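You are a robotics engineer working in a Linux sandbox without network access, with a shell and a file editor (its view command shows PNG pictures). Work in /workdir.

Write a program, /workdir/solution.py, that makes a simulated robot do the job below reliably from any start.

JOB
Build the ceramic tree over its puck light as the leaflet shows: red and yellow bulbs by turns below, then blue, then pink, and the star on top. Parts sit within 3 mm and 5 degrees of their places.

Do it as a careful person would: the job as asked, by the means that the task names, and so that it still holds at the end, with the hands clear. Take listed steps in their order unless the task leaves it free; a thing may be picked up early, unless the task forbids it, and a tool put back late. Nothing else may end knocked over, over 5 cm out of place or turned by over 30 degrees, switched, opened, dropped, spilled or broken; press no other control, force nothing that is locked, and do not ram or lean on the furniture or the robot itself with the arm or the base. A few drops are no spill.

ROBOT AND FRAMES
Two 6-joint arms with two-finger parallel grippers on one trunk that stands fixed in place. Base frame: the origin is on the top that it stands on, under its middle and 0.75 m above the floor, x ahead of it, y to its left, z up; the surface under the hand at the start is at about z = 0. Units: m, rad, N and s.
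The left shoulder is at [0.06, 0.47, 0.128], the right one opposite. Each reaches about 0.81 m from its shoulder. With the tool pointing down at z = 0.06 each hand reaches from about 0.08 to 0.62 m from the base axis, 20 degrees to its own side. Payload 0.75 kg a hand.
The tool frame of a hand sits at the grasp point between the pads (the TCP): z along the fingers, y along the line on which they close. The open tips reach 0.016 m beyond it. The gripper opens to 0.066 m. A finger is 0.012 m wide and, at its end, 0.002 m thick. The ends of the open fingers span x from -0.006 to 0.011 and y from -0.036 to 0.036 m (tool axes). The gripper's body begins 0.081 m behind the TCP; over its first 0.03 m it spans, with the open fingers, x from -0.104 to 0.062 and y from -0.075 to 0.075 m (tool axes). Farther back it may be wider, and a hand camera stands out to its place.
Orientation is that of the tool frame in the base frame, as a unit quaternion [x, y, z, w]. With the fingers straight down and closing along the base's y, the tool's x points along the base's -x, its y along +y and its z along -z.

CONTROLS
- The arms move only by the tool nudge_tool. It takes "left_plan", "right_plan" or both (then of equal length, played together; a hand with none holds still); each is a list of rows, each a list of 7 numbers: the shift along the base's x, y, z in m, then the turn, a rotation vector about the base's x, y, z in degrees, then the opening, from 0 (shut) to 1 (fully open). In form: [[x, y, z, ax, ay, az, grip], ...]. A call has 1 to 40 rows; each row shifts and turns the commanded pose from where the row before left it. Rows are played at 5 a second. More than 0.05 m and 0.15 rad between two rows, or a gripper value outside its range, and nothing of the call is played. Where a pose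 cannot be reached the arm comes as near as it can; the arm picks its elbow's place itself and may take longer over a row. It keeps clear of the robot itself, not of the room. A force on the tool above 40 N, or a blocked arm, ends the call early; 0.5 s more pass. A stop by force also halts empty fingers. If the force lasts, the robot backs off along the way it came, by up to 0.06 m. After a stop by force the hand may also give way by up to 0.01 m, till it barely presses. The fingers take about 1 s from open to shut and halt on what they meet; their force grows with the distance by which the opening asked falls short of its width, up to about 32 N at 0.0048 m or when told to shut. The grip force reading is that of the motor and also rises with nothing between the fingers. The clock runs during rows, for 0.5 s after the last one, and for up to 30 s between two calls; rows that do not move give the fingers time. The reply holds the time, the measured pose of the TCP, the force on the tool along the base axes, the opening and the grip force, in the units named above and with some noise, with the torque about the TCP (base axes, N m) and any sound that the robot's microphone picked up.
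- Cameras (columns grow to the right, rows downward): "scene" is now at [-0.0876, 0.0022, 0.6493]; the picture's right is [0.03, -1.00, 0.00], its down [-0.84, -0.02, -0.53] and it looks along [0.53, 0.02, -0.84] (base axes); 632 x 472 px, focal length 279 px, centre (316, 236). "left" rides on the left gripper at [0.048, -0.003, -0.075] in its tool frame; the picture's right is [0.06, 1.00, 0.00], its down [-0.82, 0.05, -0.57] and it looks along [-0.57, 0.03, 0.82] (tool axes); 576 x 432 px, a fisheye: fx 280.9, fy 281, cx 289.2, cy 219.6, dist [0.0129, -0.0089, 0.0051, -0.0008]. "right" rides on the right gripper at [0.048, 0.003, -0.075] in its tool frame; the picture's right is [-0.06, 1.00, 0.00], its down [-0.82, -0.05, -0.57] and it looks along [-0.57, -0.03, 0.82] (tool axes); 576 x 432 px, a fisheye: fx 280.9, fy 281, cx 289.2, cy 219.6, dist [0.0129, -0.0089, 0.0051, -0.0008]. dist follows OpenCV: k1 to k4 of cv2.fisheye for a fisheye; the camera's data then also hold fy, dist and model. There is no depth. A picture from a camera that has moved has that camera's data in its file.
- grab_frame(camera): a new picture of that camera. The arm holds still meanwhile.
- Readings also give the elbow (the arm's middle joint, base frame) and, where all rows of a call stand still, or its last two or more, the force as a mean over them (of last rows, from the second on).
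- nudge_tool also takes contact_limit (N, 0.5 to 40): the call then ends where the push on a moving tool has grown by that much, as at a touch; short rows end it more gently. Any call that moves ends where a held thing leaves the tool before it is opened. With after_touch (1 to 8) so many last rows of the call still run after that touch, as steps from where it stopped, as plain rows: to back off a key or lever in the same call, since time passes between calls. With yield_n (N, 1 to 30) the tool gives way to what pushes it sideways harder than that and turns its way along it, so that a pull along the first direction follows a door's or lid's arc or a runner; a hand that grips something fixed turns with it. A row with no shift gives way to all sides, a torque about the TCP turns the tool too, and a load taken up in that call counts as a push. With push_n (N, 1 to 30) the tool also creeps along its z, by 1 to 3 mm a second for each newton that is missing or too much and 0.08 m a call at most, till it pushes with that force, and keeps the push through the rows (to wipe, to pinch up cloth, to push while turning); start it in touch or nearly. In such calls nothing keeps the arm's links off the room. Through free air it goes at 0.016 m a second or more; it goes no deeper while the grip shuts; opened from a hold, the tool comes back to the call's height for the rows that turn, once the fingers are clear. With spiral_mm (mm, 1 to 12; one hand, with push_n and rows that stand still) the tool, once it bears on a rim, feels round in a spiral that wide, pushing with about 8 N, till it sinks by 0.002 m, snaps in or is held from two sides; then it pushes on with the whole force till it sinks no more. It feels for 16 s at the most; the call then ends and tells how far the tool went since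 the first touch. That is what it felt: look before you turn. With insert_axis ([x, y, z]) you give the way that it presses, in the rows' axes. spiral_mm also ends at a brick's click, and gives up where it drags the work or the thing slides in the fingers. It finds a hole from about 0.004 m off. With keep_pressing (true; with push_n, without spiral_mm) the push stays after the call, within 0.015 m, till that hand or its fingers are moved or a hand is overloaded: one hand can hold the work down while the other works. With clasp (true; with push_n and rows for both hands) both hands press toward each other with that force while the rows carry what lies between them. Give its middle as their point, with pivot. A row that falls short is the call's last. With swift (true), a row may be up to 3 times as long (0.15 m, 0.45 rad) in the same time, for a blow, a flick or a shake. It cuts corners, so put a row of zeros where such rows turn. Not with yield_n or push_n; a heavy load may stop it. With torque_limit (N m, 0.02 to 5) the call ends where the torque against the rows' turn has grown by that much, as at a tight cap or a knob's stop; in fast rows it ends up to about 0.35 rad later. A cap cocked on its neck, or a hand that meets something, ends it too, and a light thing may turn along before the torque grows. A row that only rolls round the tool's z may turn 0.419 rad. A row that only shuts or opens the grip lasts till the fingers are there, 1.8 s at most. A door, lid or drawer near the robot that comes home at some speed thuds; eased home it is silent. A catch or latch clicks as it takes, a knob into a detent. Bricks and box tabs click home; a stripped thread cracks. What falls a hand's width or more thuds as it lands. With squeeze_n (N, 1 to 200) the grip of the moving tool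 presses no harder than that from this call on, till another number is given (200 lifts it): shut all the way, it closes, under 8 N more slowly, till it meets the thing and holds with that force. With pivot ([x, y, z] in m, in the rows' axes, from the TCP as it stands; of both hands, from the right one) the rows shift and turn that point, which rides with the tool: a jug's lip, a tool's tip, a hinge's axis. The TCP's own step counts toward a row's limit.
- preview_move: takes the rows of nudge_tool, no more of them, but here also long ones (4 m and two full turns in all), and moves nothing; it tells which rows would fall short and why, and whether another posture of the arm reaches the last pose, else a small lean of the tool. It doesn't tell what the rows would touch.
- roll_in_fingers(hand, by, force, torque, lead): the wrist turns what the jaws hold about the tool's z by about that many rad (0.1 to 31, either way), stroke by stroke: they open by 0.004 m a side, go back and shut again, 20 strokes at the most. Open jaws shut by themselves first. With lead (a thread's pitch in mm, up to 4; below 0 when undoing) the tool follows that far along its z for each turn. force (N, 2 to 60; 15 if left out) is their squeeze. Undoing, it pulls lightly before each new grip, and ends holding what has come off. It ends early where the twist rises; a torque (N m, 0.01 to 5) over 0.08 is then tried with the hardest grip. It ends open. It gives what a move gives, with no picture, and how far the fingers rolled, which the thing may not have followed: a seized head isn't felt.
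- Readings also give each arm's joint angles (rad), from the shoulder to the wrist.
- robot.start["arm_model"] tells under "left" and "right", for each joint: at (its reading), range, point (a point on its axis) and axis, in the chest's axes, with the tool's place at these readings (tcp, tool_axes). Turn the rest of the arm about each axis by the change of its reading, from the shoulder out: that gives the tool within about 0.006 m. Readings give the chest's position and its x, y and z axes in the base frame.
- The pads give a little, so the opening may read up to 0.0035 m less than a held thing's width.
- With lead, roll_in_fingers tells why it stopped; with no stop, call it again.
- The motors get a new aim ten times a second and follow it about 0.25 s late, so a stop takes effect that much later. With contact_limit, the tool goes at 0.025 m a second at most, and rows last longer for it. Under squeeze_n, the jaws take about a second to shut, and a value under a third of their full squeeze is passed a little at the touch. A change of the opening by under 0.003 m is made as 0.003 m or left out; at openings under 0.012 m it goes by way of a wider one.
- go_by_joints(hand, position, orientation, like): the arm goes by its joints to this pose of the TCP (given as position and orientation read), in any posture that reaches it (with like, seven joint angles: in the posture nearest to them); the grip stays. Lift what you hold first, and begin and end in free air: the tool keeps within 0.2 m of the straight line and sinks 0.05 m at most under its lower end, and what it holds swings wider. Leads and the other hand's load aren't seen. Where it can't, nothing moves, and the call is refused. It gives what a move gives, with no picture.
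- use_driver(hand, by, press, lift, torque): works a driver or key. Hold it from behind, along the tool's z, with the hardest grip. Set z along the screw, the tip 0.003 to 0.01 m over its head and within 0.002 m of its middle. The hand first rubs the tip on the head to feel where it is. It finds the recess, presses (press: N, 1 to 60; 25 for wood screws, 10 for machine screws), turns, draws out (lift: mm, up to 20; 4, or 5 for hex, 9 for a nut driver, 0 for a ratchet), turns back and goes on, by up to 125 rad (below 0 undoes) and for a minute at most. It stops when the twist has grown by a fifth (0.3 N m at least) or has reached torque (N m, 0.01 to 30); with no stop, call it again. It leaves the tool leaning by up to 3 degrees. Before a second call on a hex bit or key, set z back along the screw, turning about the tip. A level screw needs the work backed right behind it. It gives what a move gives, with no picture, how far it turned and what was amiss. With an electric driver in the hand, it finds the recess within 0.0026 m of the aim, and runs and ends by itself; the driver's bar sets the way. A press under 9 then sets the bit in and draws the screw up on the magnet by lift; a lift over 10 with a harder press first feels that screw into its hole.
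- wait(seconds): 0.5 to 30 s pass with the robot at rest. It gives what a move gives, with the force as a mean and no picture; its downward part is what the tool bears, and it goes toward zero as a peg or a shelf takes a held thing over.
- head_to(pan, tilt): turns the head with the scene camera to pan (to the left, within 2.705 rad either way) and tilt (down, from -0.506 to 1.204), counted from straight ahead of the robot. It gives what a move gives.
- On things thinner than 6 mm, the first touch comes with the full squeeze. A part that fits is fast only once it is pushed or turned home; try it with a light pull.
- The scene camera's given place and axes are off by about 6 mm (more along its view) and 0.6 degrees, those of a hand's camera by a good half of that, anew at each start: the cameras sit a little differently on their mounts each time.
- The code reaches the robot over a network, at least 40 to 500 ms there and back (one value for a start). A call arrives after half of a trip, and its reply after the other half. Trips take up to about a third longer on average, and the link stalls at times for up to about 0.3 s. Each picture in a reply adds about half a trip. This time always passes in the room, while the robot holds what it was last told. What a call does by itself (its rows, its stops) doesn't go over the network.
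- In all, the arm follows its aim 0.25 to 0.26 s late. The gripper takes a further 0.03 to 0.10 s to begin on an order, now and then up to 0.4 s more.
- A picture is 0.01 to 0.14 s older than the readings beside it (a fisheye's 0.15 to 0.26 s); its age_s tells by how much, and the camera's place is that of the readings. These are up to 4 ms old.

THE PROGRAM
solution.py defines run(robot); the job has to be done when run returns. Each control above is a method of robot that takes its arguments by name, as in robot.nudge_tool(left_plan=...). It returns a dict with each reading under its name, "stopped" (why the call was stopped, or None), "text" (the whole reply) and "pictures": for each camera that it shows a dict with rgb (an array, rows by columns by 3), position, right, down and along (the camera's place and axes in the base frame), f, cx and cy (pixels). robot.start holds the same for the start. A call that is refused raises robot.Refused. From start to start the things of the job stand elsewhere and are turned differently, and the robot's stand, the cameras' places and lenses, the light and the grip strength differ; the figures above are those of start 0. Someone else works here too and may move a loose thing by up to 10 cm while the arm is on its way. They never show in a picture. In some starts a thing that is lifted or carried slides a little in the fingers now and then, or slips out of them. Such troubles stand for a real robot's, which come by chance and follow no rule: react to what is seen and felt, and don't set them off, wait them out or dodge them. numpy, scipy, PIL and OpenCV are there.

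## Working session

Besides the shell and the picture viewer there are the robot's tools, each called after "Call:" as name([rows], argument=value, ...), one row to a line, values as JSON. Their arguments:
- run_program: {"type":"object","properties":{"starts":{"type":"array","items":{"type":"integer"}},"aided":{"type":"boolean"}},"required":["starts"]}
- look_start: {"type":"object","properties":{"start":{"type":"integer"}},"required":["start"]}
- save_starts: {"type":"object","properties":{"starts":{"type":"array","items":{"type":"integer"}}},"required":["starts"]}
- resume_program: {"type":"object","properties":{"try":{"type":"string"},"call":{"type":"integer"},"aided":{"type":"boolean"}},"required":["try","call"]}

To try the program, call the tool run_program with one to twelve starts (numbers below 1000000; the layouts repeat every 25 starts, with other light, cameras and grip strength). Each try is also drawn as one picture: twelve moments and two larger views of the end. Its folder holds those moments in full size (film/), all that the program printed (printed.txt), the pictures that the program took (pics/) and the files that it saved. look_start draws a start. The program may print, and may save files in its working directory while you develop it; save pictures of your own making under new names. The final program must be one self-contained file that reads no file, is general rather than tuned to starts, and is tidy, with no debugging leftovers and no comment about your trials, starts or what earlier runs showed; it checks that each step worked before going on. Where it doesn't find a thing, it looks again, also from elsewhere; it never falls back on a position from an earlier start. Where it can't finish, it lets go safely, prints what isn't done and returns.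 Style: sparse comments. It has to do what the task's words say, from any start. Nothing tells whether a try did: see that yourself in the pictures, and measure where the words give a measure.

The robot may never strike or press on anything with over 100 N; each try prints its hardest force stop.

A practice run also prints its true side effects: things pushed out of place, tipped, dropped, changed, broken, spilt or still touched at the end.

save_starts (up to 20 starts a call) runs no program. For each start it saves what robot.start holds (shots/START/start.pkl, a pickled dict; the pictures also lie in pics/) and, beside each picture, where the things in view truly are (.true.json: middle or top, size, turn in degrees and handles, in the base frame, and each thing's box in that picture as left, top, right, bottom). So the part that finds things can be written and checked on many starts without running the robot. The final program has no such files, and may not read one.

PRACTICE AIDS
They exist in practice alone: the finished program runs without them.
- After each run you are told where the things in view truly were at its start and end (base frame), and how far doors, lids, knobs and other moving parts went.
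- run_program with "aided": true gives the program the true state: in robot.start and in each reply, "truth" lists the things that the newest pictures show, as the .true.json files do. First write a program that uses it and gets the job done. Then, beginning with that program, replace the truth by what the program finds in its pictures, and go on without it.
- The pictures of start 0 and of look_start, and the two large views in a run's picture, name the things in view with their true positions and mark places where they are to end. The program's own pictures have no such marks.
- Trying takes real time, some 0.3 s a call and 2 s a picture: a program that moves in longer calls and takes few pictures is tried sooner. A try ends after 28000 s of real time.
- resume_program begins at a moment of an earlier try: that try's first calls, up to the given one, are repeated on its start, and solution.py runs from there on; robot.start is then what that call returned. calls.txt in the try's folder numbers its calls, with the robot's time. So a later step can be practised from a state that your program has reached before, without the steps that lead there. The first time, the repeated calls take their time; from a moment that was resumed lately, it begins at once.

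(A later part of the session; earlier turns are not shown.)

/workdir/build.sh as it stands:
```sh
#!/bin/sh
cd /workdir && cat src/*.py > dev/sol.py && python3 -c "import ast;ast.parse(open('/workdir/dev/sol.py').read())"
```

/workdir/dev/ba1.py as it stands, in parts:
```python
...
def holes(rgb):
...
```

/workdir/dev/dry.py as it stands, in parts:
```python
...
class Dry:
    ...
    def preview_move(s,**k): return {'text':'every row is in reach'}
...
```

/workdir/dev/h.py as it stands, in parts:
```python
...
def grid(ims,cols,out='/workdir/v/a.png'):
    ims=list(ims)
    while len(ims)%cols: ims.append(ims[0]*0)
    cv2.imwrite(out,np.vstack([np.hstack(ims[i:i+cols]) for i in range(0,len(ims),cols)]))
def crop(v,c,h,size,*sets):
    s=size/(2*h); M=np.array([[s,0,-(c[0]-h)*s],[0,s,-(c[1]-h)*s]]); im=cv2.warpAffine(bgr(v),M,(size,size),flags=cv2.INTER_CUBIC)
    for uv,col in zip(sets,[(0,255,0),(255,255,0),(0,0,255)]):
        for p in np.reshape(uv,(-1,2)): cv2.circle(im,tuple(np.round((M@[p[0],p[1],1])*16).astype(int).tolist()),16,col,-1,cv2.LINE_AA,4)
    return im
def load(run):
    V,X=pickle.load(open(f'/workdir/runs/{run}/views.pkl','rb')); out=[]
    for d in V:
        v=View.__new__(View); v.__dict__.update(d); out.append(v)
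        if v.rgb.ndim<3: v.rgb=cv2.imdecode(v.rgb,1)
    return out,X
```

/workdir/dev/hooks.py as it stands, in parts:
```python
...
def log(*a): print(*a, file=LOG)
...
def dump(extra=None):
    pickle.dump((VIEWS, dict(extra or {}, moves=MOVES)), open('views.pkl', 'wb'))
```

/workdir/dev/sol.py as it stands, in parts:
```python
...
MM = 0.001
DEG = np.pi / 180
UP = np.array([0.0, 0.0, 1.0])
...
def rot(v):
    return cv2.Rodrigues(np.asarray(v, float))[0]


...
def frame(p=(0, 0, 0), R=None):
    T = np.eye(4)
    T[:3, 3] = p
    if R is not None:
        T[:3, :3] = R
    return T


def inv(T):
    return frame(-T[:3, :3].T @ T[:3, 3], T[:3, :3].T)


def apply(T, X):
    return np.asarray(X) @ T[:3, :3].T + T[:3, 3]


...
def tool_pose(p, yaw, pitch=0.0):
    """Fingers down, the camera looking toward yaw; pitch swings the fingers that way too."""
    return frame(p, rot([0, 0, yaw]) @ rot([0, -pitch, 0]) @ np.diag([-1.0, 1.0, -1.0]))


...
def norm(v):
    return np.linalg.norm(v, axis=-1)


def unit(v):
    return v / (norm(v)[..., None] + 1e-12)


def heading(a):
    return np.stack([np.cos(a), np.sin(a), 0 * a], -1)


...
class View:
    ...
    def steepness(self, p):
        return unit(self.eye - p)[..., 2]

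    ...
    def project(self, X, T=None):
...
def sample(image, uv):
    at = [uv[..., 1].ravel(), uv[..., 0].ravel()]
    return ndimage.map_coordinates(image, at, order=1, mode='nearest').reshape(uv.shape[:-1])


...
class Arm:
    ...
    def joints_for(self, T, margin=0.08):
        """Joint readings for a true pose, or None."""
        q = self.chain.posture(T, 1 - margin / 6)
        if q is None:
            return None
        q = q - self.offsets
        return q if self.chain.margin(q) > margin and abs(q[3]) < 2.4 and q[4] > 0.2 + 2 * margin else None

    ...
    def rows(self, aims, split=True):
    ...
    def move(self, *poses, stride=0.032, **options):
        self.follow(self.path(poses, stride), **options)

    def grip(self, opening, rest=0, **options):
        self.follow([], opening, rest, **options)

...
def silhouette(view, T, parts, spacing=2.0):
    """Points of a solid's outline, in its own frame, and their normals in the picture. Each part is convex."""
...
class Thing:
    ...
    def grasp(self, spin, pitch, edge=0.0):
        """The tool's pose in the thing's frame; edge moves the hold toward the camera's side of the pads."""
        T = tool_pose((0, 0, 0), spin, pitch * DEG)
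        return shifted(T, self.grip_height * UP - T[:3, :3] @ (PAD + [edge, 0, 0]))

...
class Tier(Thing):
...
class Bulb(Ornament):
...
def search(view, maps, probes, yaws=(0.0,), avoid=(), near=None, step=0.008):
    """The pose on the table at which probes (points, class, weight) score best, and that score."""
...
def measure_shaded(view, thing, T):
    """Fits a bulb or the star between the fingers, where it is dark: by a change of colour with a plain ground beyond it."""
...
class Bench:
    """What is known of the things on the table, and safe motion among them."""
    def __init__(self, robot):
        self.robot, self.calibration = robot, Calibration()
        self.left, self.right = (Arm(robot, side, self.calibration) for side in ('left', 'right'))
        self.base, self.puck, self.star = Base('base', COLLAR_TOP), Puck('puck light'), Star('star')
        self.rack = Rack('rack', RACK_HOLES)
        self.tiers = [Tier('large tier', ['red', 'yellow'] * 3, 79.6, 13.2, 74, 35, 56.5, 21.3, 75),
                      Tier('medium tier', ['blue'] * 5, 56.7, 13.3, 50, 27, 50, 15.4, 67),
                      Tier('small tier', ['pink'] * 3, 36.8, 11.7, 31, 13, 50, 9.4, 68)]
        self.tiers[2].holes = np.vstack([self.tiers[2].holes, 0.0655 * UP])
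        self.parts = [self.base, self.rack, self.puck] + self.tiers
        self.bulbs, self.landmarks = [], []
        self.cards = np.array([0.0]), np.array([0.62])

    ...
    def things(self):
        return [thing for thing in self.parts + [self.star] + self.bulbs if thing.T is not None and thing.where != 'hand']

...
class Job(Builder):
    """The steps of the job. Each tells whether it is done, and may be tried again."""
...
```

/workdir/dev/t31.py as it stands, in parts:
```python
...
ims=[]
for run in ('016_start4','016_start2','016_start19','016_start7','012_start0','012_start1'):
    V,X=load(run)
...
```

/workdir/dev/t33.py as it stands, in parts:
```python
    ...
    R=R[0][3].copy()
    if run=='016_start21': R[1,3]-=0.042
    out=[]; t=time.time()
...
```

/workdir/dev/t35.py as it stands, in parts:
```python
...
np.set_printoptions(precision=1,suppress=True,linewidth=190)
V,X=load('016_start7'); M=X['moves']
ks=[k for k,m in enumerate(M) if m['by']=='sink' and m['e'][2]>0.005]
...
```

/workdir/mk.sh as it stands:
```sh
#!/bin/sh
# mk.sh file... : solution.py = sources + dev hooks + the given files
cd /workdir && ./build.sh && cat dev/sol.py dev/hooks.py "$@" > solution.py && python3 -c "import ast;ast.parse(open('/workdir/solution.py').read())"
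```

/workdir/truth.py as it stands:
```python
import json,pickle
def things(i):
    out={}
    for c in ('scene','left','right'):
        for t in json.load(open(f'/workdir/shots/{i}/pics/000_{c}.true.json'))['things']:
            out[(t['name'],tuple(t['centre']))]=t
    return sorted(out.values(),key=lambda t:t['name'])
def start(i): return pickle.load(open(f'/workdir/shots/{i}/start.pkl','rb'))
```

```bash
cd /workdir/dev; grep -n "aim\|SINK\| view" ../runs/016_start19/log.txt | sed -n 28,75p | cut -c1-110; cat > t36.py <<'EOF'
from h import *
V,X=load('016_start19')
vs=[v for v in V if v.tag.startswith('lower') and v.thing and 'bulb' in v.thing][:6]
ims=[]
for v in vs:
    c=v.project(apply(v.tool@v.held,[0,0,0.0]))
    ims.append(crop(v,c+[0,-10],75,450))
grid(ims,3)
EOF
python3 t36.py
```

```text
135: view 25 look_at/fit_tier right 159.4
139: view 26 look_at/fit_tier right 162.8
143: view 27 look_at/fit_tier right 168.2
153: view 28 approach/pick right 173.3
167: view 29 lower/install right 192.2
169:  aim [-0.5 -0.3  0. ]
172:  SINK red bulb True [ 0.3 -0.  -0.1 -0.2 -0.1  0.2]
175: view 30 install/fit_ornament right 200.6
184: view 31 approach/pick right 205.2
195: view 32 lower/install right 219.9
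197:  aim [ 0.5  0.1 -0. ]
202:  SINK yellow bulb True [ 0.5 -0.2  1.6  0.1 -0.   0. ]
205: view 33 install/fit_ornament right 230.3
213: view 34 approach/pick right 235.5
225: view 35 lower/install right 252.9
227:  aim [ 0.7  0.3 -0. ]
231:  SINK red bulb True [ 0.7  1.3 -2.8  0.4 -0.3 -0. ]
234: view 36 install/fit_ornament right 262.8
238: view 37 look_at/confirm right 265.8
242: view 38 look_at/confirm right 269.1
246: view 39 look_at/confirm right 275.6
254: view 40 approach/pick right 280.8
265: view 41 lower/install right 295.4
267:  aim [0. 0. 0.]
272:  SINK yellow bulb True [-1.   0.1 -2.1  0.2  0.1  0. ]
275: view 42 install/fit_ornament right 306.6
279: view 43 look_at/confirm right 309.2
283: view 44 look_at/confirm right 313.0
287: view 45 look_at/confirm right 317.8
294: view 46 approach/pick right 321.6
306: view 47 lower/install right 336.6
308:  aim [0. 0. 0.]
311:  SINK red bulb True [ 0.9  0.1 -0.4 -0.   0.1 -0.3]
314: view 48 install/fit_ornament right 344.8
318: view 49 look_at/confirm right 347.4
322: view 50 look_at/confirm right 352.3
326: view 51 look_at/confirm right 357.1
333: view 52 approach/pick right 361.7
344: view 53 lower/install right 376.4
346:  aim [0. 0. 0.]
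350:  SINK yellow bulb True [-0.5  0.3  0.3  0.1 -0.   0.3]
353: view 54 install/fit_ornament right 385.7
357: view 55 look_at/confirm right 389.3
361: view 56 look_at/confirm right 392.6
365: view 57 look_at/confirm right 398.4
369: view 58 look_at/fit_bulbs right 403.6
383: view 59 look_at/fit_bulbs right 407.6
399: view 60 look_at/inspect left 415.2
```

View /workdir/v/a.png

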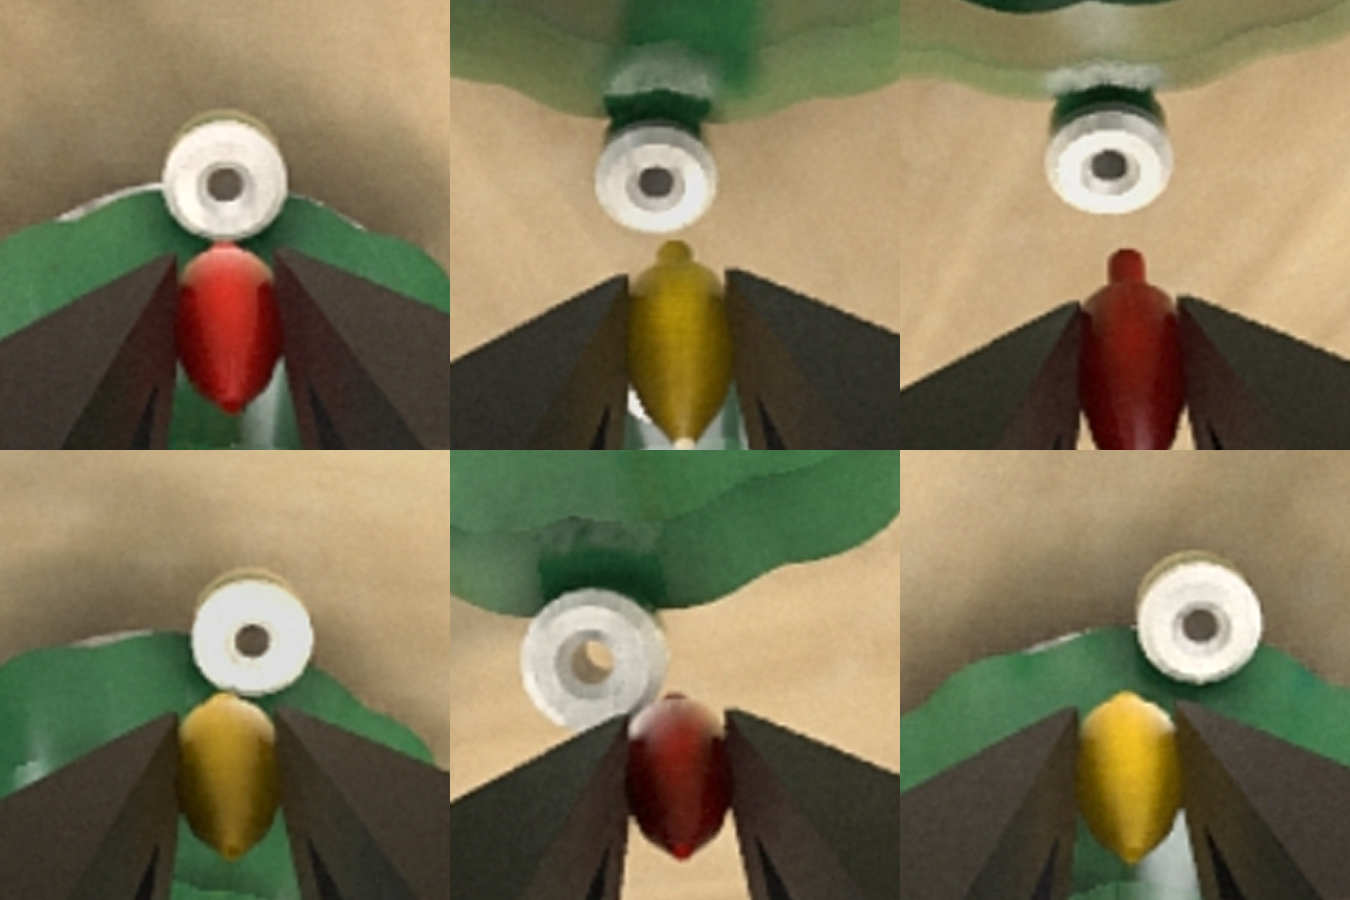

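```bash
cd /workdir/dev; cat > t37.py <<'EOF'
from h import *
import glob
out=[]
for run in ('016_start2','016_start7','016_start4','016_start22'):
    V,X=load(run); things={t[0]:t[3] for t in X['things']}
    B=Bench.__new__(Bench)
    tiers=[Tier('large tier', ['red', 'yellow'] * 3, 79.6, 13.2, 74, 35, 56.5, 21.3, 75),Tier('medium tier', ['blue'] * 5, 56.7, 13.3, 50, 27, 50, 15.4, 67),Tier('small tier', ['pink'] * 3, 36.8, 11.7, 31, 13, 50, 9.4, 68)]
    tiers[2].holes=np.vstack([tiers[2].holes,0.0655*UP])
    for v in V:
        if v.tag.startswith('lower') and v.thing and ('bulb' in v.thing or 'star' in v.thing):
            tip=(v.tool@v.held)[:3,3]
            c=[(norm(p+0.02*UP-tip),t,k) for t in tiers if things.get(t.name) is not None for k,p in enumerate(apply(things[t.name],t.holes))]
            _,t,k=min(c,key=lambda x:x[0]); T=things[t.name]@frame(t.holes[k])
            out.append((np.degrees(np.arccos(v.steepness(T[:3,3]))),run,v,T,t.name,k))
out.sort(key=lambda x:x[0]); print([round(o[0]) for o in out])
pickle.dump(out,open('hover.pkl','wb'))
sel=[out[i] for i in np.linspace(0,len(out)-1,20).astype(int)]
ims=[]
for a,run,v,T,n,k in sel:
    im=crop(v,v.project(T[:3,3]),13*281/norm(v.eye-T[:3,3])/1000,280); cv2.putText(im,'%d %s'%(a,n[:3]),(5,20),0,0.6,(0,0,255),2); ims.append(im)
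grid(ims,5)
EOF
python3 t37.py
```

```text
[6, 10, 12, 12, 17, 17, 17, 17, 17, 17, 18, 18, 18, 18, 18, 18, 18, 18, 18, 18, 18, 18, 19, 19, 19, 19, 19, 19, 20, 20, 20, 20, 21, 21, 21, 21, 21, 21, 21, 21, 22, 22, 22, 22, 23, 23, 23, 23, 25, 26, 26, 27, 27, 28, 37]
```

View /workdir/v/a.png

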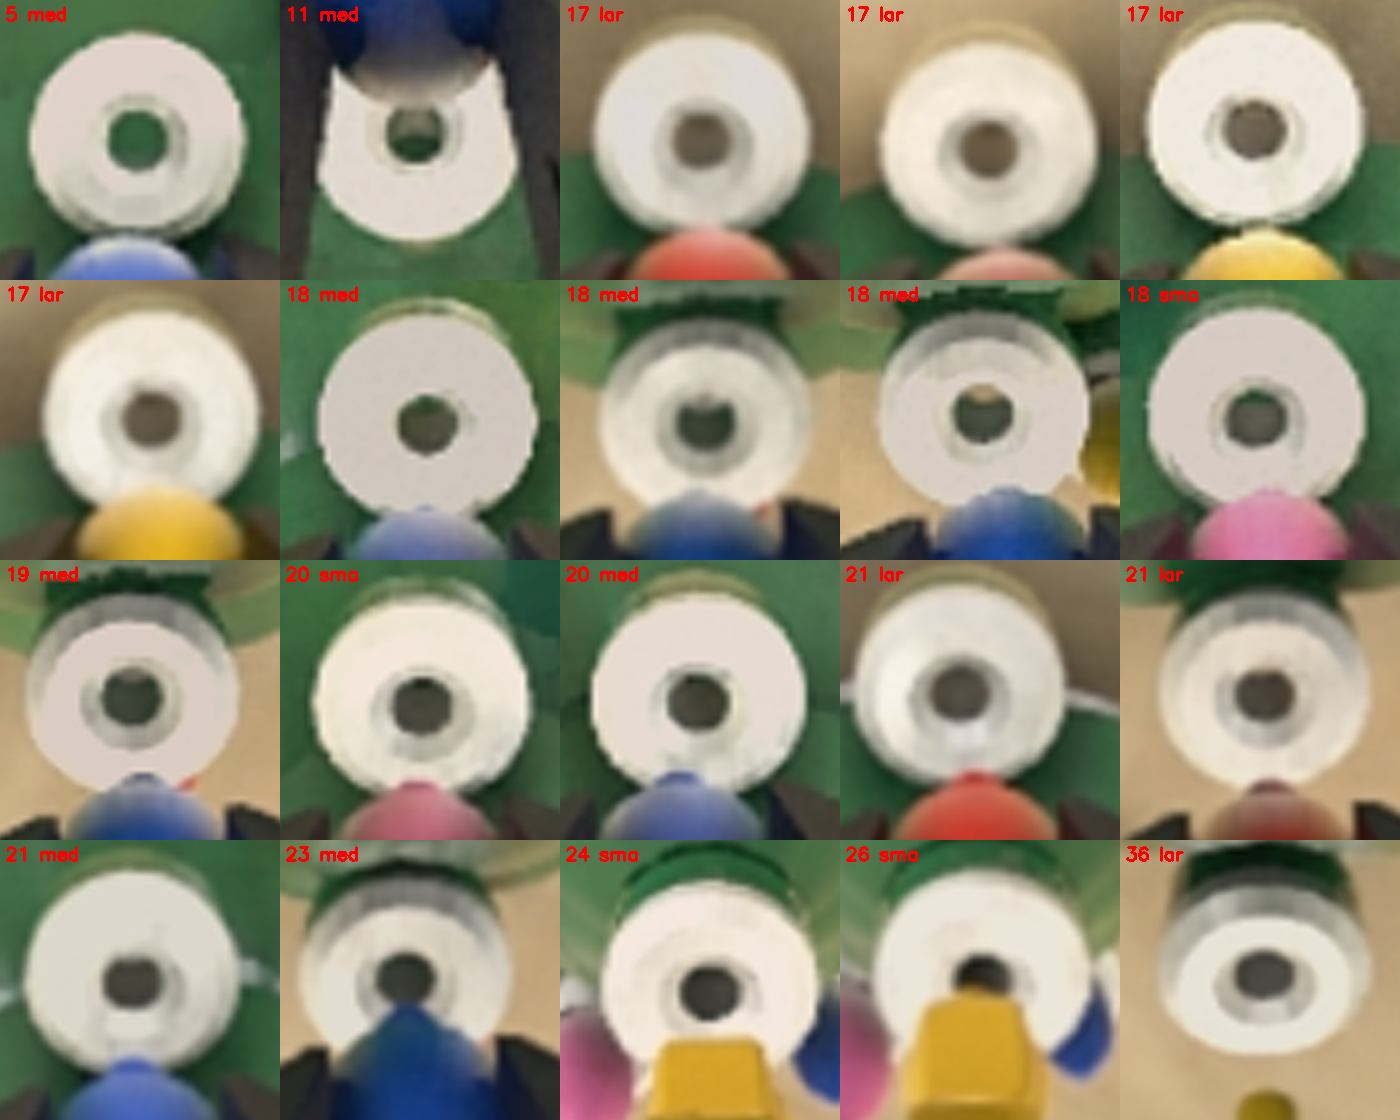

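```bash
cd /workdir/dev; sed -n 207,236p ../runs/016_start19/log.txt | cut -c1-170; cat > t38.py <<'EOF'
from h import *
V,X=load('016_start19'); ims=[]
b=Bulb('red')
v=V[35]; T0=v.tool@v.held; T=measure_shaded(v,b,T0)
c=v.project(apply(T0,[0,0,0.008]))
ims.append(crop(v,c,75,600,v.project(apply(T,silhouette(v,T,b.parts)[0])),v.project(apply(T0,silhouette(v,T0,b.parts)[0]))))
ims.append(crop(V[36],c,150,600)); ims.append(crop(V[37],V[37].centre,150,600)); ims.append(crop(V[34],c,75,600))
grid(ims,2)
EOF
python3 t38.py
```

```text
  seated ('yellow bulb', 5, True)
STEP fit_bulb ['large tier'] 230.3
  plan ('red bulb', np.float64(1.8), 'right', 20)
  plan ('red bulb', np.float64(0.19), 'right', 0)
  plan ('red bulb', np.float64(1.8), 'right', 20)
   move travel r [ 340.3 -144.    66.8] err [ 0.6  0.7  1.3 -0.   0.   0.1] w 27.8 F [-0.1 -0.8  0.1] 235.5  
 view 34 approach/pick right 235.5
   fit red bulb 0.87 [ 2.1 -1.  -0.8  0.   0.   0. ]
   fit red bulb 0.86 [ 2.1 -1.6  0.   0.   0.   0. ]
  sight ('red bulb', np.True_, array([ 341.8, -144.6,   -0. ,    0. ,    0. ,    0. ]), 'moved', array([ 2.1, -1.6,  0. ,  0. ,  0. ,  0. ]))
   move settle r [ 341.4 -146.2   57.2] err [-0.4  0.1  0.7  0.1  0.   0.1] w 27.8 F [1.6 0.3 0.1] 237.6  
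   move pick r [ 342.3 -146.3   34.5] err [ 0.5  0.  -0.1 -0.   0.1  0. ] w 27.8 F [0.6 1.  0.6] 239.3  
   move settle r [ 340.9 -147.8   30. ] err [-0.9 -1.5 -0.6 -0.   0.1 -0. ] w 27.8 F [-0.3 -1.6  0.1] 240.7  
   move settle r [ 342.3 -147.1   30.1] err [ 0.5 -0.8 -0.4 -0.2 -0.  -0.3] w 27.8 F [-0.6 -0.5  0.4] 242.1  
   move pick r [ 342.  -146.1   30.6] err [0. 0. 0. 0. 0. 0.] w 11.8 F [-1.1 -0.2  0.4] 243.9  
   move pick r [ 342.6 -145.8   41.6] err [ 0.8  0.5 -1.   0.   0.   0.2] w 11.8 F [ 0.5  0.6 -0.9] 245.4  
   move pick r [ 343.7 -145.5   66.2] err [ 1.9  0.8  0.7  0.2 -0.3  0.2] w 11.8 F [ 1.   0.4 -0.8] 247.1  
   move travel r [274.3  18.9 101.1] err [-0.2 -1.2  2.   0.2  0.2 -0.3] w 11.8 F [-0.9 -3.6 -1.4] 252.9  
 view 35 lower/install right 252.9
  measure_held (True, 'grip point', array([ 1.8,  0. , 10.2]), 'change', array([-0.4,  0. , -0.3, -0. , -0.1, -0. ]))
  aim [ 0.7  0.3 -0. ]
   move lower r [275.5  20.3  84.7] err [ 0.2  0.2 -1.   0.1 -0.   0.3] w 11.8 F [-0.8 -2.7 -1.6] 255.3  
   move sink r [276.1  22.3  76.9] err [0.8 2.2 6.3 0.6 0.1 0.1] w 11.8 F [-2.3 -2.2  4.6] 257.4  
   move sink r [276.   21.5  67.8] err [ 0.7  1.4  2.2  0.4 -0.3 -0. ] w 11.8 F [ 0.6 -0.8  2.3] 259.2  
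  SINK red bulb True [ 0.7  1.3 -2.8  0.4 -0.3 -0. ]
   move let_go r [276.6  21.1  67.9] err [0. 0. 0. 0. 0. 0.] w 24.0 F [1.7 2.3 1.9] 260.5  
   move let_go r [276.6  21.7  99.3] err [ 0.   0.6 -3.6 -0.2  0.2  0.1] w 23.7 F [-0.6 -1.  -1.4] 262.8  
 view 36 install/fit_ornament right 262.8
   fit red bulb 0.51 [5.7 3.6 0.  0.  0.  0. ]
  seated ('red bulb', 0, None)
```

View /workdir/v/a.png

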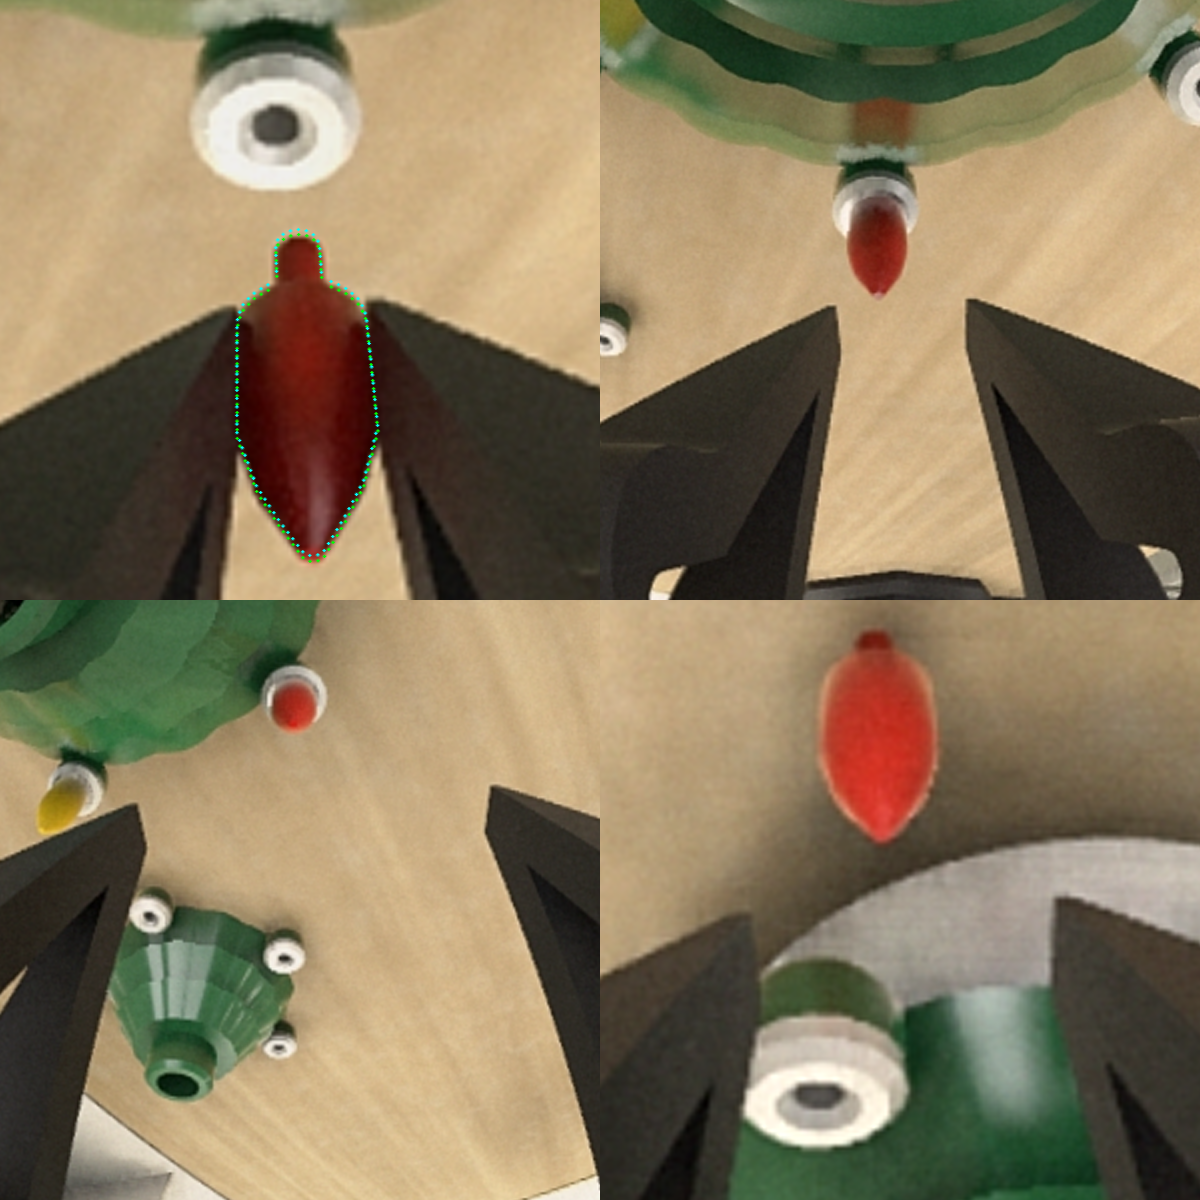

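```bash
cd /workdir/dev; cat > t39.py <<'EOF'
from h import *
ims=[]; keep=[]
for run in ('016_start4','016_start2','016_start7','016_start19','012_start0','012_start1'):
    V,X=load(run)
    for n,v in enumerate(V):
        if v.thing=='star':
            T=v.tool@v.held; c=v.project(apply(T,[0,0,0.03])); keep.append((run,v))
            im=crop(v,c,120,480); im=np.clip((im/255.)**0.6*255,0,255).astype('u1'); cv2.putText(im,'%s %d'%(run[4:],n),(5,20),0,0.6,(0,0,255),2); ims.append(im)
print(len(ims)); pickle.dump(keep,open('stars.pkl','wb'))
grid(ims[:8],4)
EOF
python3 t39.py
```

```text
6
```

View /workdir/v/a.png

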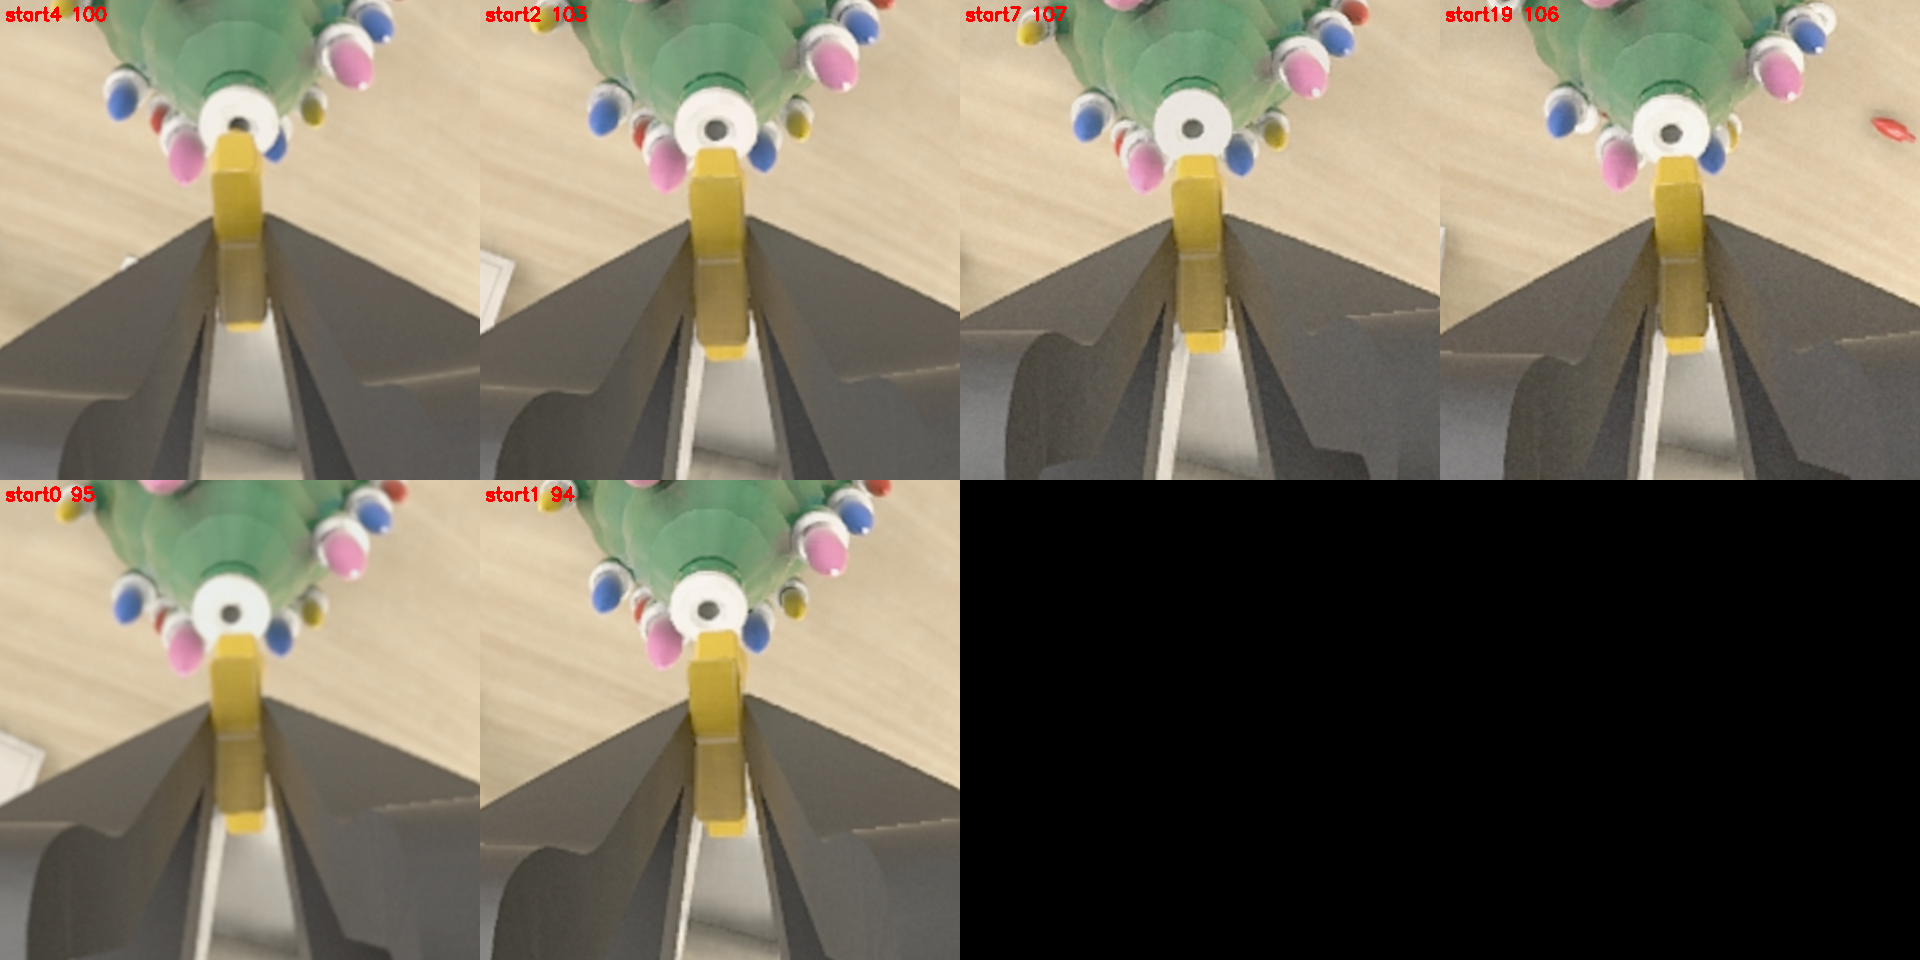

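```bash
cd /workdir/dev; cat > t40.py <<'EOF'
from h import *
K=pickle.load(open('stars.pkl','rb')); ims=[]
angle = np.pi / 2 + np.arange(10) * np.pi / 5
rim = (np.where(np.arange(10) % 2, 8.3, 20.1)[:, None] * np.c_[0 * angle, np.cos(angle), np.sin(angle)]+34*UP)*MM
for run,v in K:
    T=v.tool@v.held; c=v.project(apply(T,[0,0,0.03]))
    side=np.sign(apply(inv(T),v.eye)[1]); R=rim*[1,side,1]
    im=crop(v,c,65,640,*[v.project(apply(T,R[[7,8,9,0,2,6]]+[d,0,0])) for d in (-0.002,0.002)]); im=np.clip((im/255.)**0.6*255,0,255).astype('u1')[:,160:480]
    ims.append(im)
    # profile
    uv=v.project(apply(T,R[[6,2]])); t=np.linspace(-0.15,1.15,131)
    print(run,np.round(((v.project(apply(T,R[[6,8,9,0,2]]))-uv[0])@unit(uv[1]-uv[0])),1), np.round(apply(inv(T),v.eye)*1000))
grid(ims,6)
EOF
python3 t40.py
```

```text
016_start4 [  0.   16.   53.9  95.  100.5] [ -1. -64. 110.]
016_start2 [  0.   13.6  54.3  96.8 104.5] [ -2. -59. 109.]
016_start7 [ 0.  10.7 49.1 87.4 98.1] [ -1. -60. 117.]
016_start19 [ 0.  13.  50.3 89.  97.4] [  0. -63. 115.]
012_start0 [ 0.  11.4 50.  89.1 99. ] [ -3. -60. 115.]
012_start1 [  0.   13.3  52.4  93.  101.1] [ -4. -61. 112.]
```

View /workdir/v/a.png

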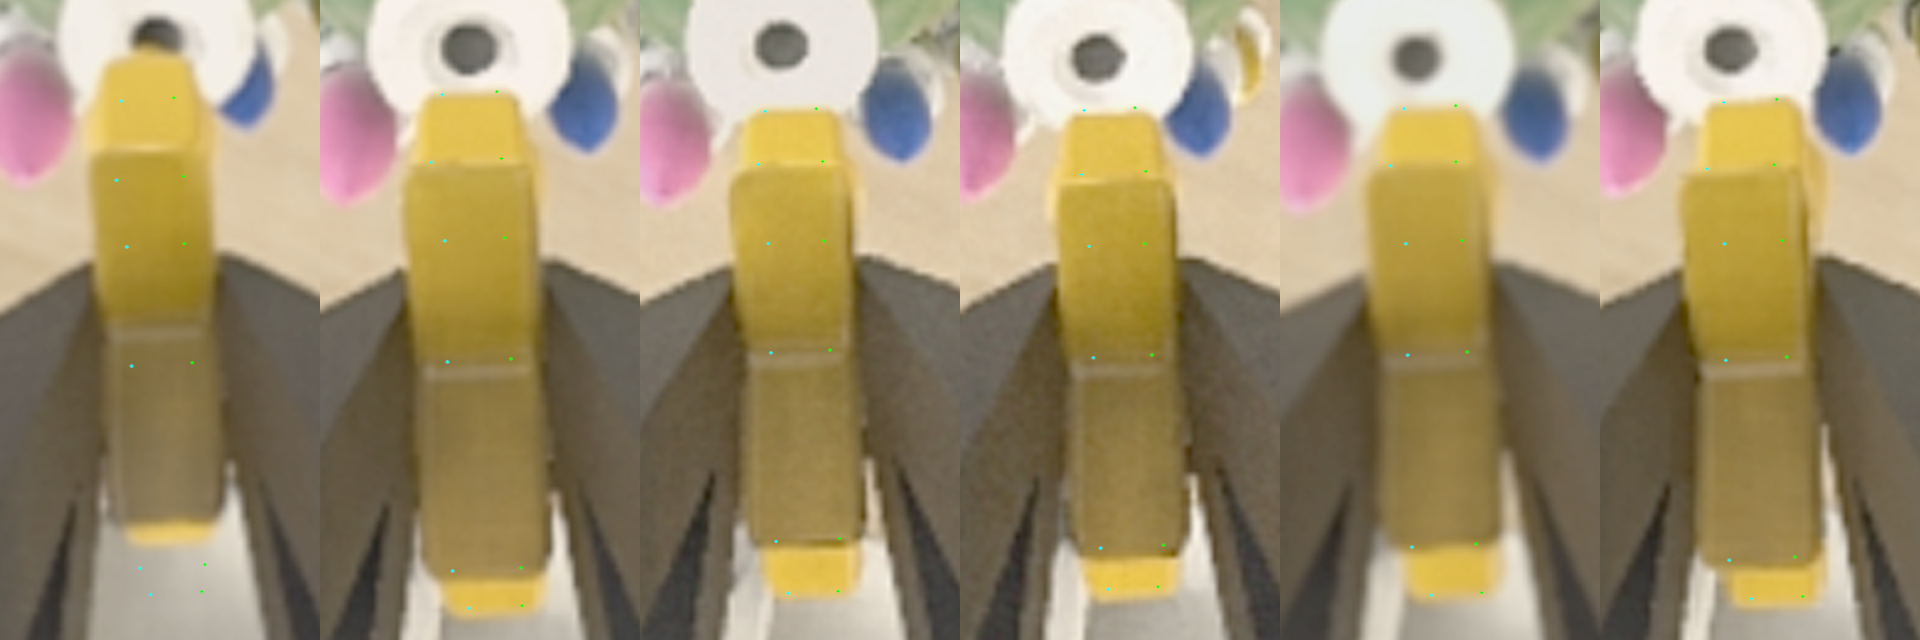

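```bash
cd /workdir/dev; cat > t41.py <<'EOF'
from h import *
from scipy.optimize import least_squares
K=pickle.load(open('stars.pkl','rb'))
angle = np.pi / 2 + np.arange(10) * np.pi / 5
def RIM(R=20.1,r=8.3): return (np.where(np.arange(10) % 2, r, R)[:, None] * np.c_[0 * angle, np.cos(angle), np.sin(angle)]+34*UP)*MM
obs=[]
for run,v in K:
    T=v.tool@v.held; side=np.sign(apply(inv(T),v.eye)[1]); P=(RIM()*[1,side,1])[[6,8,9,0,2]]
    light=np.log(v.colours+40); image=120*(light-0.6*light.mean(2,keepdims=True))
    uv=v.project(apply(T,P)); d=unit(uv[-1]-uv[0]); n=np.array([-d[1],d[0]])
    guess=np.array([-9,-6,-7,-9,-10.]) if 'start4' in run else np.array([0,1,1.5,1,0.5])
    o=[]
    for p,g in zip(uv,guess):
        t=g+np.arange(-3,3.01,0.1)
        f=lambda s:np.stack([sample(image[...,c],p+(t[:,None,None]+s)*d+np.arange(-5,6)[None,:,None]*n).mean(1) for c in range(3)],1)
        e=norm(f(1.1)-f(-1.1)); w=np.clip(e-0.7*e.max(),0,None); o.append(t@w/w.sum()); o[-1]=(o[-1],e.max())
    o=np.array(o); print(run,o[:,0].round(1),o[:,1].round(0)); obs.append((v,T,side,d,uv@d+o[:,0]))
def res(x,ob,R=20.1,r=8.3):
    v,T,side,d,y=ob; P=(RIM(R,r)*[1,side,1])[[6,8,9,0,2]]
    U=T@frame([0,x[0]*side*MM,x[1]*MM+0.037],rot([x[2]*side*DEG,0,0]))@frame(-0.037*UP)
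    return v.project(apply(U,P))@d-y
for ob in obs:
    s=least_squares(lambda x:np.r_[res(x,ob)/0.3,x/[10,10,20]],np.zeros(3)); print(s.x.round(1),res(s.x,ob).round(1),np.sqrt(np.diag(np.linalg.inv(s.jac.T@s.jac))).round(1))
s=least_squares(lambda z:np.concatenate([np.r_[res(z[2+3*k:5+3*k],ob,*z[:2])/0.3,z[2+3*k:5+3*k]/([0.6,0.6,1] if k else [10,10,20])] for k,ob in enumerate(obs)]),np.r_[20.1,8.3,np.zeros(18)])
print(s.x[:2]);
for k,ob in enumerate(obs): print(s.x[2+3*k:5+3*k].round(1),res(s.x[2+3*k:5+3*k],ob,*s.x[:2]).round(1))
EOF
python3 t41.py; grep -n "measure_held" ../runs/016_start4/log.txt | cut -c1-150
```

```text
016_start4 [ -9.9  -5.   -8.   -8.9 -10.2] [39. 34. 22. 37. 42.]
016_start2 [ 0.4 -0.1  1.3  2.2  1.4] [66. 16. 22. 28. 51.]
016_start7 [0.1 0.9 2.2 1.6 0.8] [72. 17. 20. 36. 59.]
016_start19 [1.1 2.5 2.  2.4 1.7] [72. 19. 22. 31. 52.]
012_start0 [ 0.6 -0.4  0.8  0.5  0.3] [59. 12. 17. 28. 48.]
012_start1 [0.4 2.  1.5 1.9 1.5] [70. 21. 29. 28. 53.]
[ 1.1 -3.5  4.5] [ 0.8 -0.8  0.   0.9 -0.9] [0.2 0.3 0.2]
[ 0.8  1.5 -0.1] [-0.3  0.4 -0.2 -0.2  0.4] [0.2 0.2 0.2]
[0.1 0.8 0.6] [ 0.1  0.3 -0.9  0.3  0.1] [0.2 0.3 0.3]
[-0.3  0.7  0.4] [ 0.2 -0.2  0.1  0.1 -0.2] [0.2 0.3 0.3]
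[ 0.1  0.4 -0.3] [-0.2  0.4 -0.5 -0.1  0.4] [0.2 0.3 0.2]
[-0.   0.7  0.5] [ 0.3 -0.3  0.1  0.3 -0.3] [0.2 0.2 0.2]
[20.245  8.627]
[ 0.7 -4.   4.5] [ 0.8 -0.9  0.1  0.9 -0.9]
[ 0.2  0.8 -0.1] [-0.2  0.5 -0.2 -0.3  0.3]
[-0.3  0.2  0.6] [ 0.1  0.3 -0.9  0.3  0.2]
[-0.7  0.2  0.4] [ 0.1 -0.3  0.1  0.2 -0.2]
[-0.3 -0.2 -0.3] [-0.3  0.4 -0.5 -0.1  0.4]
[-0.4  0.2  0.5] [ 0.3 -0.4  0.1  0.2 -0.3]
100:  measure_held (True, 'grip point', array([ 1.5, -0. , 13.6]), 'change', array([-0.7, -0. ,  1.4, -0. ,  0. ,  0. ]))
127:  measure_held (True, 'grip point', array([ 1.7,  0. , 11. ]), 'change', array([-0.6,  0.2, -0.2, -0.1, -0.2, -0. ]))
130:  measure_held (True, 'grip point', array([ 1.7,  0.1, 11. ]), 'change', array([ 0.1,  0. , -0. , -0. ,  0.1,  0. ]))
176:  measure_held (True, 'grip point', array([ 2.5, -0. ,  9.2]), 'change', array([ 0.3, -0. , -0.4, -0. ,  0.2, -0. ]))
205:  measure_held (True, 'grip point', array([ 3.2, -0. , 10.1]), 'change', array([ 0.5, -0. , -0.3,  0. ,  0.1,  0. ]))
236:  measure_held (True, 'grip point', array([ 1.9,  0. , 10.4]), 'change', array([-0.,  0., -0., -0.,  0., -0.]))
267:  measure_held (True, 'grip point', array([ 2.5, -0. ,  9.5]), 'change', array([ 0.8, -0. , -1.3, -0. ,  1.3,  0. ]))
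295:  measure_held (True, 'grip point', array([2.7, 0. , 9.9]), 'change', array([ 0.8,  0. , -0.4, -0. ,  0.6,  0. ]))
325:  measure_held (True, 'grip point', array([ 2.7,  0. , 10.2]), 'change', array([ 0.6,  0. , -0.3,  0. ,  1. , -0. ]))
382:  measure_held (True, 'grip point', array([ 1.3,  0. , 10.1]), 'change', array([-0.5,  0.1,  0.2, -0.1, -0.4, -0. ]))
385:  measure_held (True, 'grip point', array([ 1.3,  0. , 10. ]), 'change', array([ 0.2,  0. , -0.1,  0. ,  0.2,  0. ]))
472:  measure_held (True, 'grip point', array([ 8.7, -0. , 11.5]), 'change', array([ 2.9, -0. , -1.6, -0. , -1. ,  0. ]))
506:  measure_held (True, 'grip point', array([ 1.6, -0. , 10.1]), 'change', array([ 0.9, -0. ,  0.1, -0. ,  0.4, -0. ]))
534:  measure_held (True, 'grip point', array([ 2.3, -0. , 10.4]), 'change', array([ 0.4, -0. , -0.3, -0. ,  0.3,  0. ]))
563:  measure_held (True, 'grip point', array([ 2.3, -0. , 10.5]), 'change', array([ 0.5, -0. , -0.3,  0. ,  0.4,  0. ]))
590:  measure_held (True, 'grip point', array([ 1.6, -0. ,  9.6]), 'change', array([ 0.8, -0. , -0.5,  0. ,  1.3,  0. ]))
666:  measure_held (True, 'grip point', array([ 2.7, -0.2,  8.6]), 'change', array([ 0.8, -0.2, -1.4,  0.1,  0.5,  0.3]))
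669:  measure_held (True, 'grip point', array([ 2.7, -0.2,  8.1]), 'change', array([ 0. , -0.1, -0.4,  0. ,  0. , -0.1]))
713:  measure_held (True, 'grip point', array([ 3.2, -0. , 10.4]), 'change', array([ 1.1, -0. , -1.5,  0. ,  1.8, -0. ]))
741:  measure_held (True, 'grip point', array([ 2.3, -0. ,  7.9]), 'change', array([ 0.5, -0. , -1.3,  0. ,  0.5, -0. ]))
770:  measure_held (True, 'grip point', array([ 2.9,  0. , 10.5]), 'change', array([ 0.5,  0. , -0.2, -0. ,  1.1, -0. ]))
858:  measure_held (True, 'grip point', array([ 4.4, -0. , 16.6]), 'change', array([-2.3, -0. ,  6.4,  0. , -8.6, -0. ]))
```

```bash
cd /workdir/dev; cat > t42.py <<'EOF'
from h import *
for i in range(30):
    s=start(i); sh=np.array([0.06,-0.47,0]); out=[]
    am=s['arm_model']['right']; sh=(np.array(am['point'][1])+s['chest position'])*[1,1,0]
    for x in things(i):
        c=np.array(x['centre'])*[1,1,0]
        if norm(c-sh)<0.17: out.append((x['name'][:4],round(norm(c-sh)*1000),round(np.degrees(np.arctan2(*(c-sh)[1::-1]))),round(x['tilt'])))
        if norm(c)<0.16: out.append(('MAST',x['name'][:4],np.round(c[:2]*1000).tolist(),round(x['tilt'])))
    print(i,sh[:2],out)
EOF
python3 t42.py; cat dry.py | sed -n '/class Dry/,/S.run(/p'
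```

```text
0 [ 0.06 -0.47] []
1 [ 0.06 -0.47] []
2 [ 0.06 -0.47] [('blue', 131, 32, 0), ('red ', 161, 61, 0)]
3 [ 0.06 -0.47] [('blue', 163, 60, 0), ('MAST', 'puck', [99.0, -125.0], 0)]
4 [ 0.06 -0.47] [('MAST', 'blue', [79.0, -127.0], 0), ('blue', 138, 37, 90), ('MAST', 'puck', [84.0, -27.0], 0)]
5 [ 0.06 -0.47] [('blue', 146, 20, 0)]
6 [ 0.06 -0.47] []
7 [ 0.06 -0.47] [('blue', 125, 60, 90), ('MAST', 'red ', [93.0, -97.0], 0)]
8 [ 0.06 -0.47] []
9 [ 0.06 -0.47] [('blue', 137, 64, 90)]
10 [ 0.06 -0.47] []
11 [ 0.06 -0.47] [('blue', 152, 42, 0), ('MAST', 'puck', [144.0, -62.0], 0)]
12 [ 0.06 -0.47] []
13 [ 0.06 -0.47] [('blue', 169, 18, 0)]
14 [ 0.06 -0.47] [('blue', 144, 29, 0), ('MAST', 'puck', [126.0, 15.0], 0)]
15 [ 0.06 -0.47] [('MAST', 'puck', [131.0, 1.0], 0)]
16 [ 0.06 -0.47] [('blue', 149, 50, 0), ('MAST', 'red ', [69.0, -121.0], 0)]
17 [ 0.06 -0.47] [('blue', 150, 53, 0)]
18 [ 0.06 -0.47] []
19 [ 0.06 -0.47] [('blue', 125, 49, 0), ('MAST', 'puck', [112.0, 24.0], 0)]
20 [ 0.06 -0.47] [('MAST', 'red ', [145.0, -49.0], 0)]
21 [ 0.06 -0.47] [('blue', 127, 71, 0), ('MAST', 'puck', [124.0, -14.0], 0)]
22 [ 0.06 -0.47] [('blue', 117, 64, 0), ('MAST', 'red ', [133.0, -65.0], 0)]
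23 [ 0.06 -0.47] [('blue', 148, 19, 90), ('MAST', 'puck', [115.0, 77.0], 0)]
24 [ 0.06 -0.47] [('MAST', 'blue', [48.0, -92.0], 0), ('blue', 166, 72, 0), ('MAST', 'puck', [133.0, 68.0], 0)]
25 [ 0.06 -0.47] []
26 [ 0.06 -0.47] []
27 [ 0.06 -0.47] [('blue', 131, 32, 0), ('red ', 161, 61, 0)]
28 [ 0.06 -0.47] [('blue', 163, 60, 0), ('MAST', 'puck', [99.0, -125.0], 0)]
29 [ 0.06 -0.47] [('blue', 138, 37, 90), ('MAST', 'puck', [84.0, -27.0], 0)]
class Dry:
    class Refused(Exception): pass
    def __init__(s,i):
        s.start=start(i); s.r=dict(s.start); s.t=0
        s.c={k:S.Chain(s.start['arm_model'][k],np.array(s.start['chest position'],float)) for k in('left','right')}
        s.q={k:np.array(s.start[k+'_joint angles'])[S.Chain.JOINTS] for k in s.c}
    def nudge_tool(s,left_plan=None,right_plan=None,**kw):
        for k,rows in(('left',left_plan),('right',right_plan)):
            for r in rows or []:
                assert np.linalg.norm(r[:3])<=0.05 and np.linalg.norm(np.radians(r[3:6]))<=0.15
                q=s.c[k].joints(S.nudged(s.c[k].pose(s.q[k]),np.r_[r[:3],np.radians(r[3:6])]),s.q[k]); assert q is not None; s.q[k]=q; s.t+=0.2
                s.r[k+'_gripper_width']=r[6]*0.066 or getattr(s,'w',0)
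            s.r[k+'_joint angles']=np.insert(s.q[k],2,0); s.r[k+'_position']=s.c[k].pose(s.q[k])[:3,3]
        s.t+=0.7; s.r['time']=round(s.t,1); s.r['stopped']=None; return dict(s.r)
    def grab_frame(s,camera):
        p=dict(s.start['pictures'][camera])
        if camera!='scene': p['rgb']=p['rgb']*0+128
        return {'pictures':{camera:p}}
    def preview_move(s,**k): return {'text':'every row is in reach'}
S.run(Dry(int(sys.argv[1])))
```

```bash
cd /workdir; cat > dev/exp7.py <<'EOF'

def run(robot):
    job = Job(robot); arm = job.right; b = Bulb('blue'); sh = arm.chain.shoulder * [1, 1, 0]
    arm.move(tool_pose(sh + 0.2 * heading(1.0) + 0.15 * UP, 1.0, -0.2))
    def limit(az, turn, pitch, height):
        b.grip_height = height * MM
        g = b.grasp((az + turn) * DEG, pitch)
        radii = np.arange(140, 104, -1)
        qs = [arm.joints_for(frame(sh + r * MM * heading(az * DEG)) @ g, 0.02) for r in radii]
        n = next((k for k, q in enumerate(qs) if q is None), len(qs))
        if not n: return '  - '
        qs = [arm.q + (qs[0] - arm.q) * 0.5] + qs[:n]
        text = robot.preview_move(right_plan=arm.rows([q + arm.aim - arm.q for q in qs], False))['text']
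        m = re.search(r'short: row (\d+)', text)
        return ' %3d' % (142 - int(m.group(1)) + 1) if m else '<%3d' % radii[n - 1]
    for w in (0.028, 0.020):
        arm.grip(w, rest=2)
        for az in (64, 49, 32) if w > 0.025 else (64,):
            for height in (20, 16, 25) if az == 64 and w > 0.025 else (20,):
                print('w', w, 'az', az, 'h', height, 'turns -30..40')
                for pitch in (-12, -20, -28, -36, -45, -55):
                    print(pitch, ' '.join(limit(az, turn, pitch, height) for turn in range(-30, 41, 10)))
    print(robot.preview_move(right_plan=[[-0.06, -0.08, -0.12, 0, 0, 0, 0.3]])['text'])
EOF
./mk.sh dev/exp7.py
```

```text
(no output)
```

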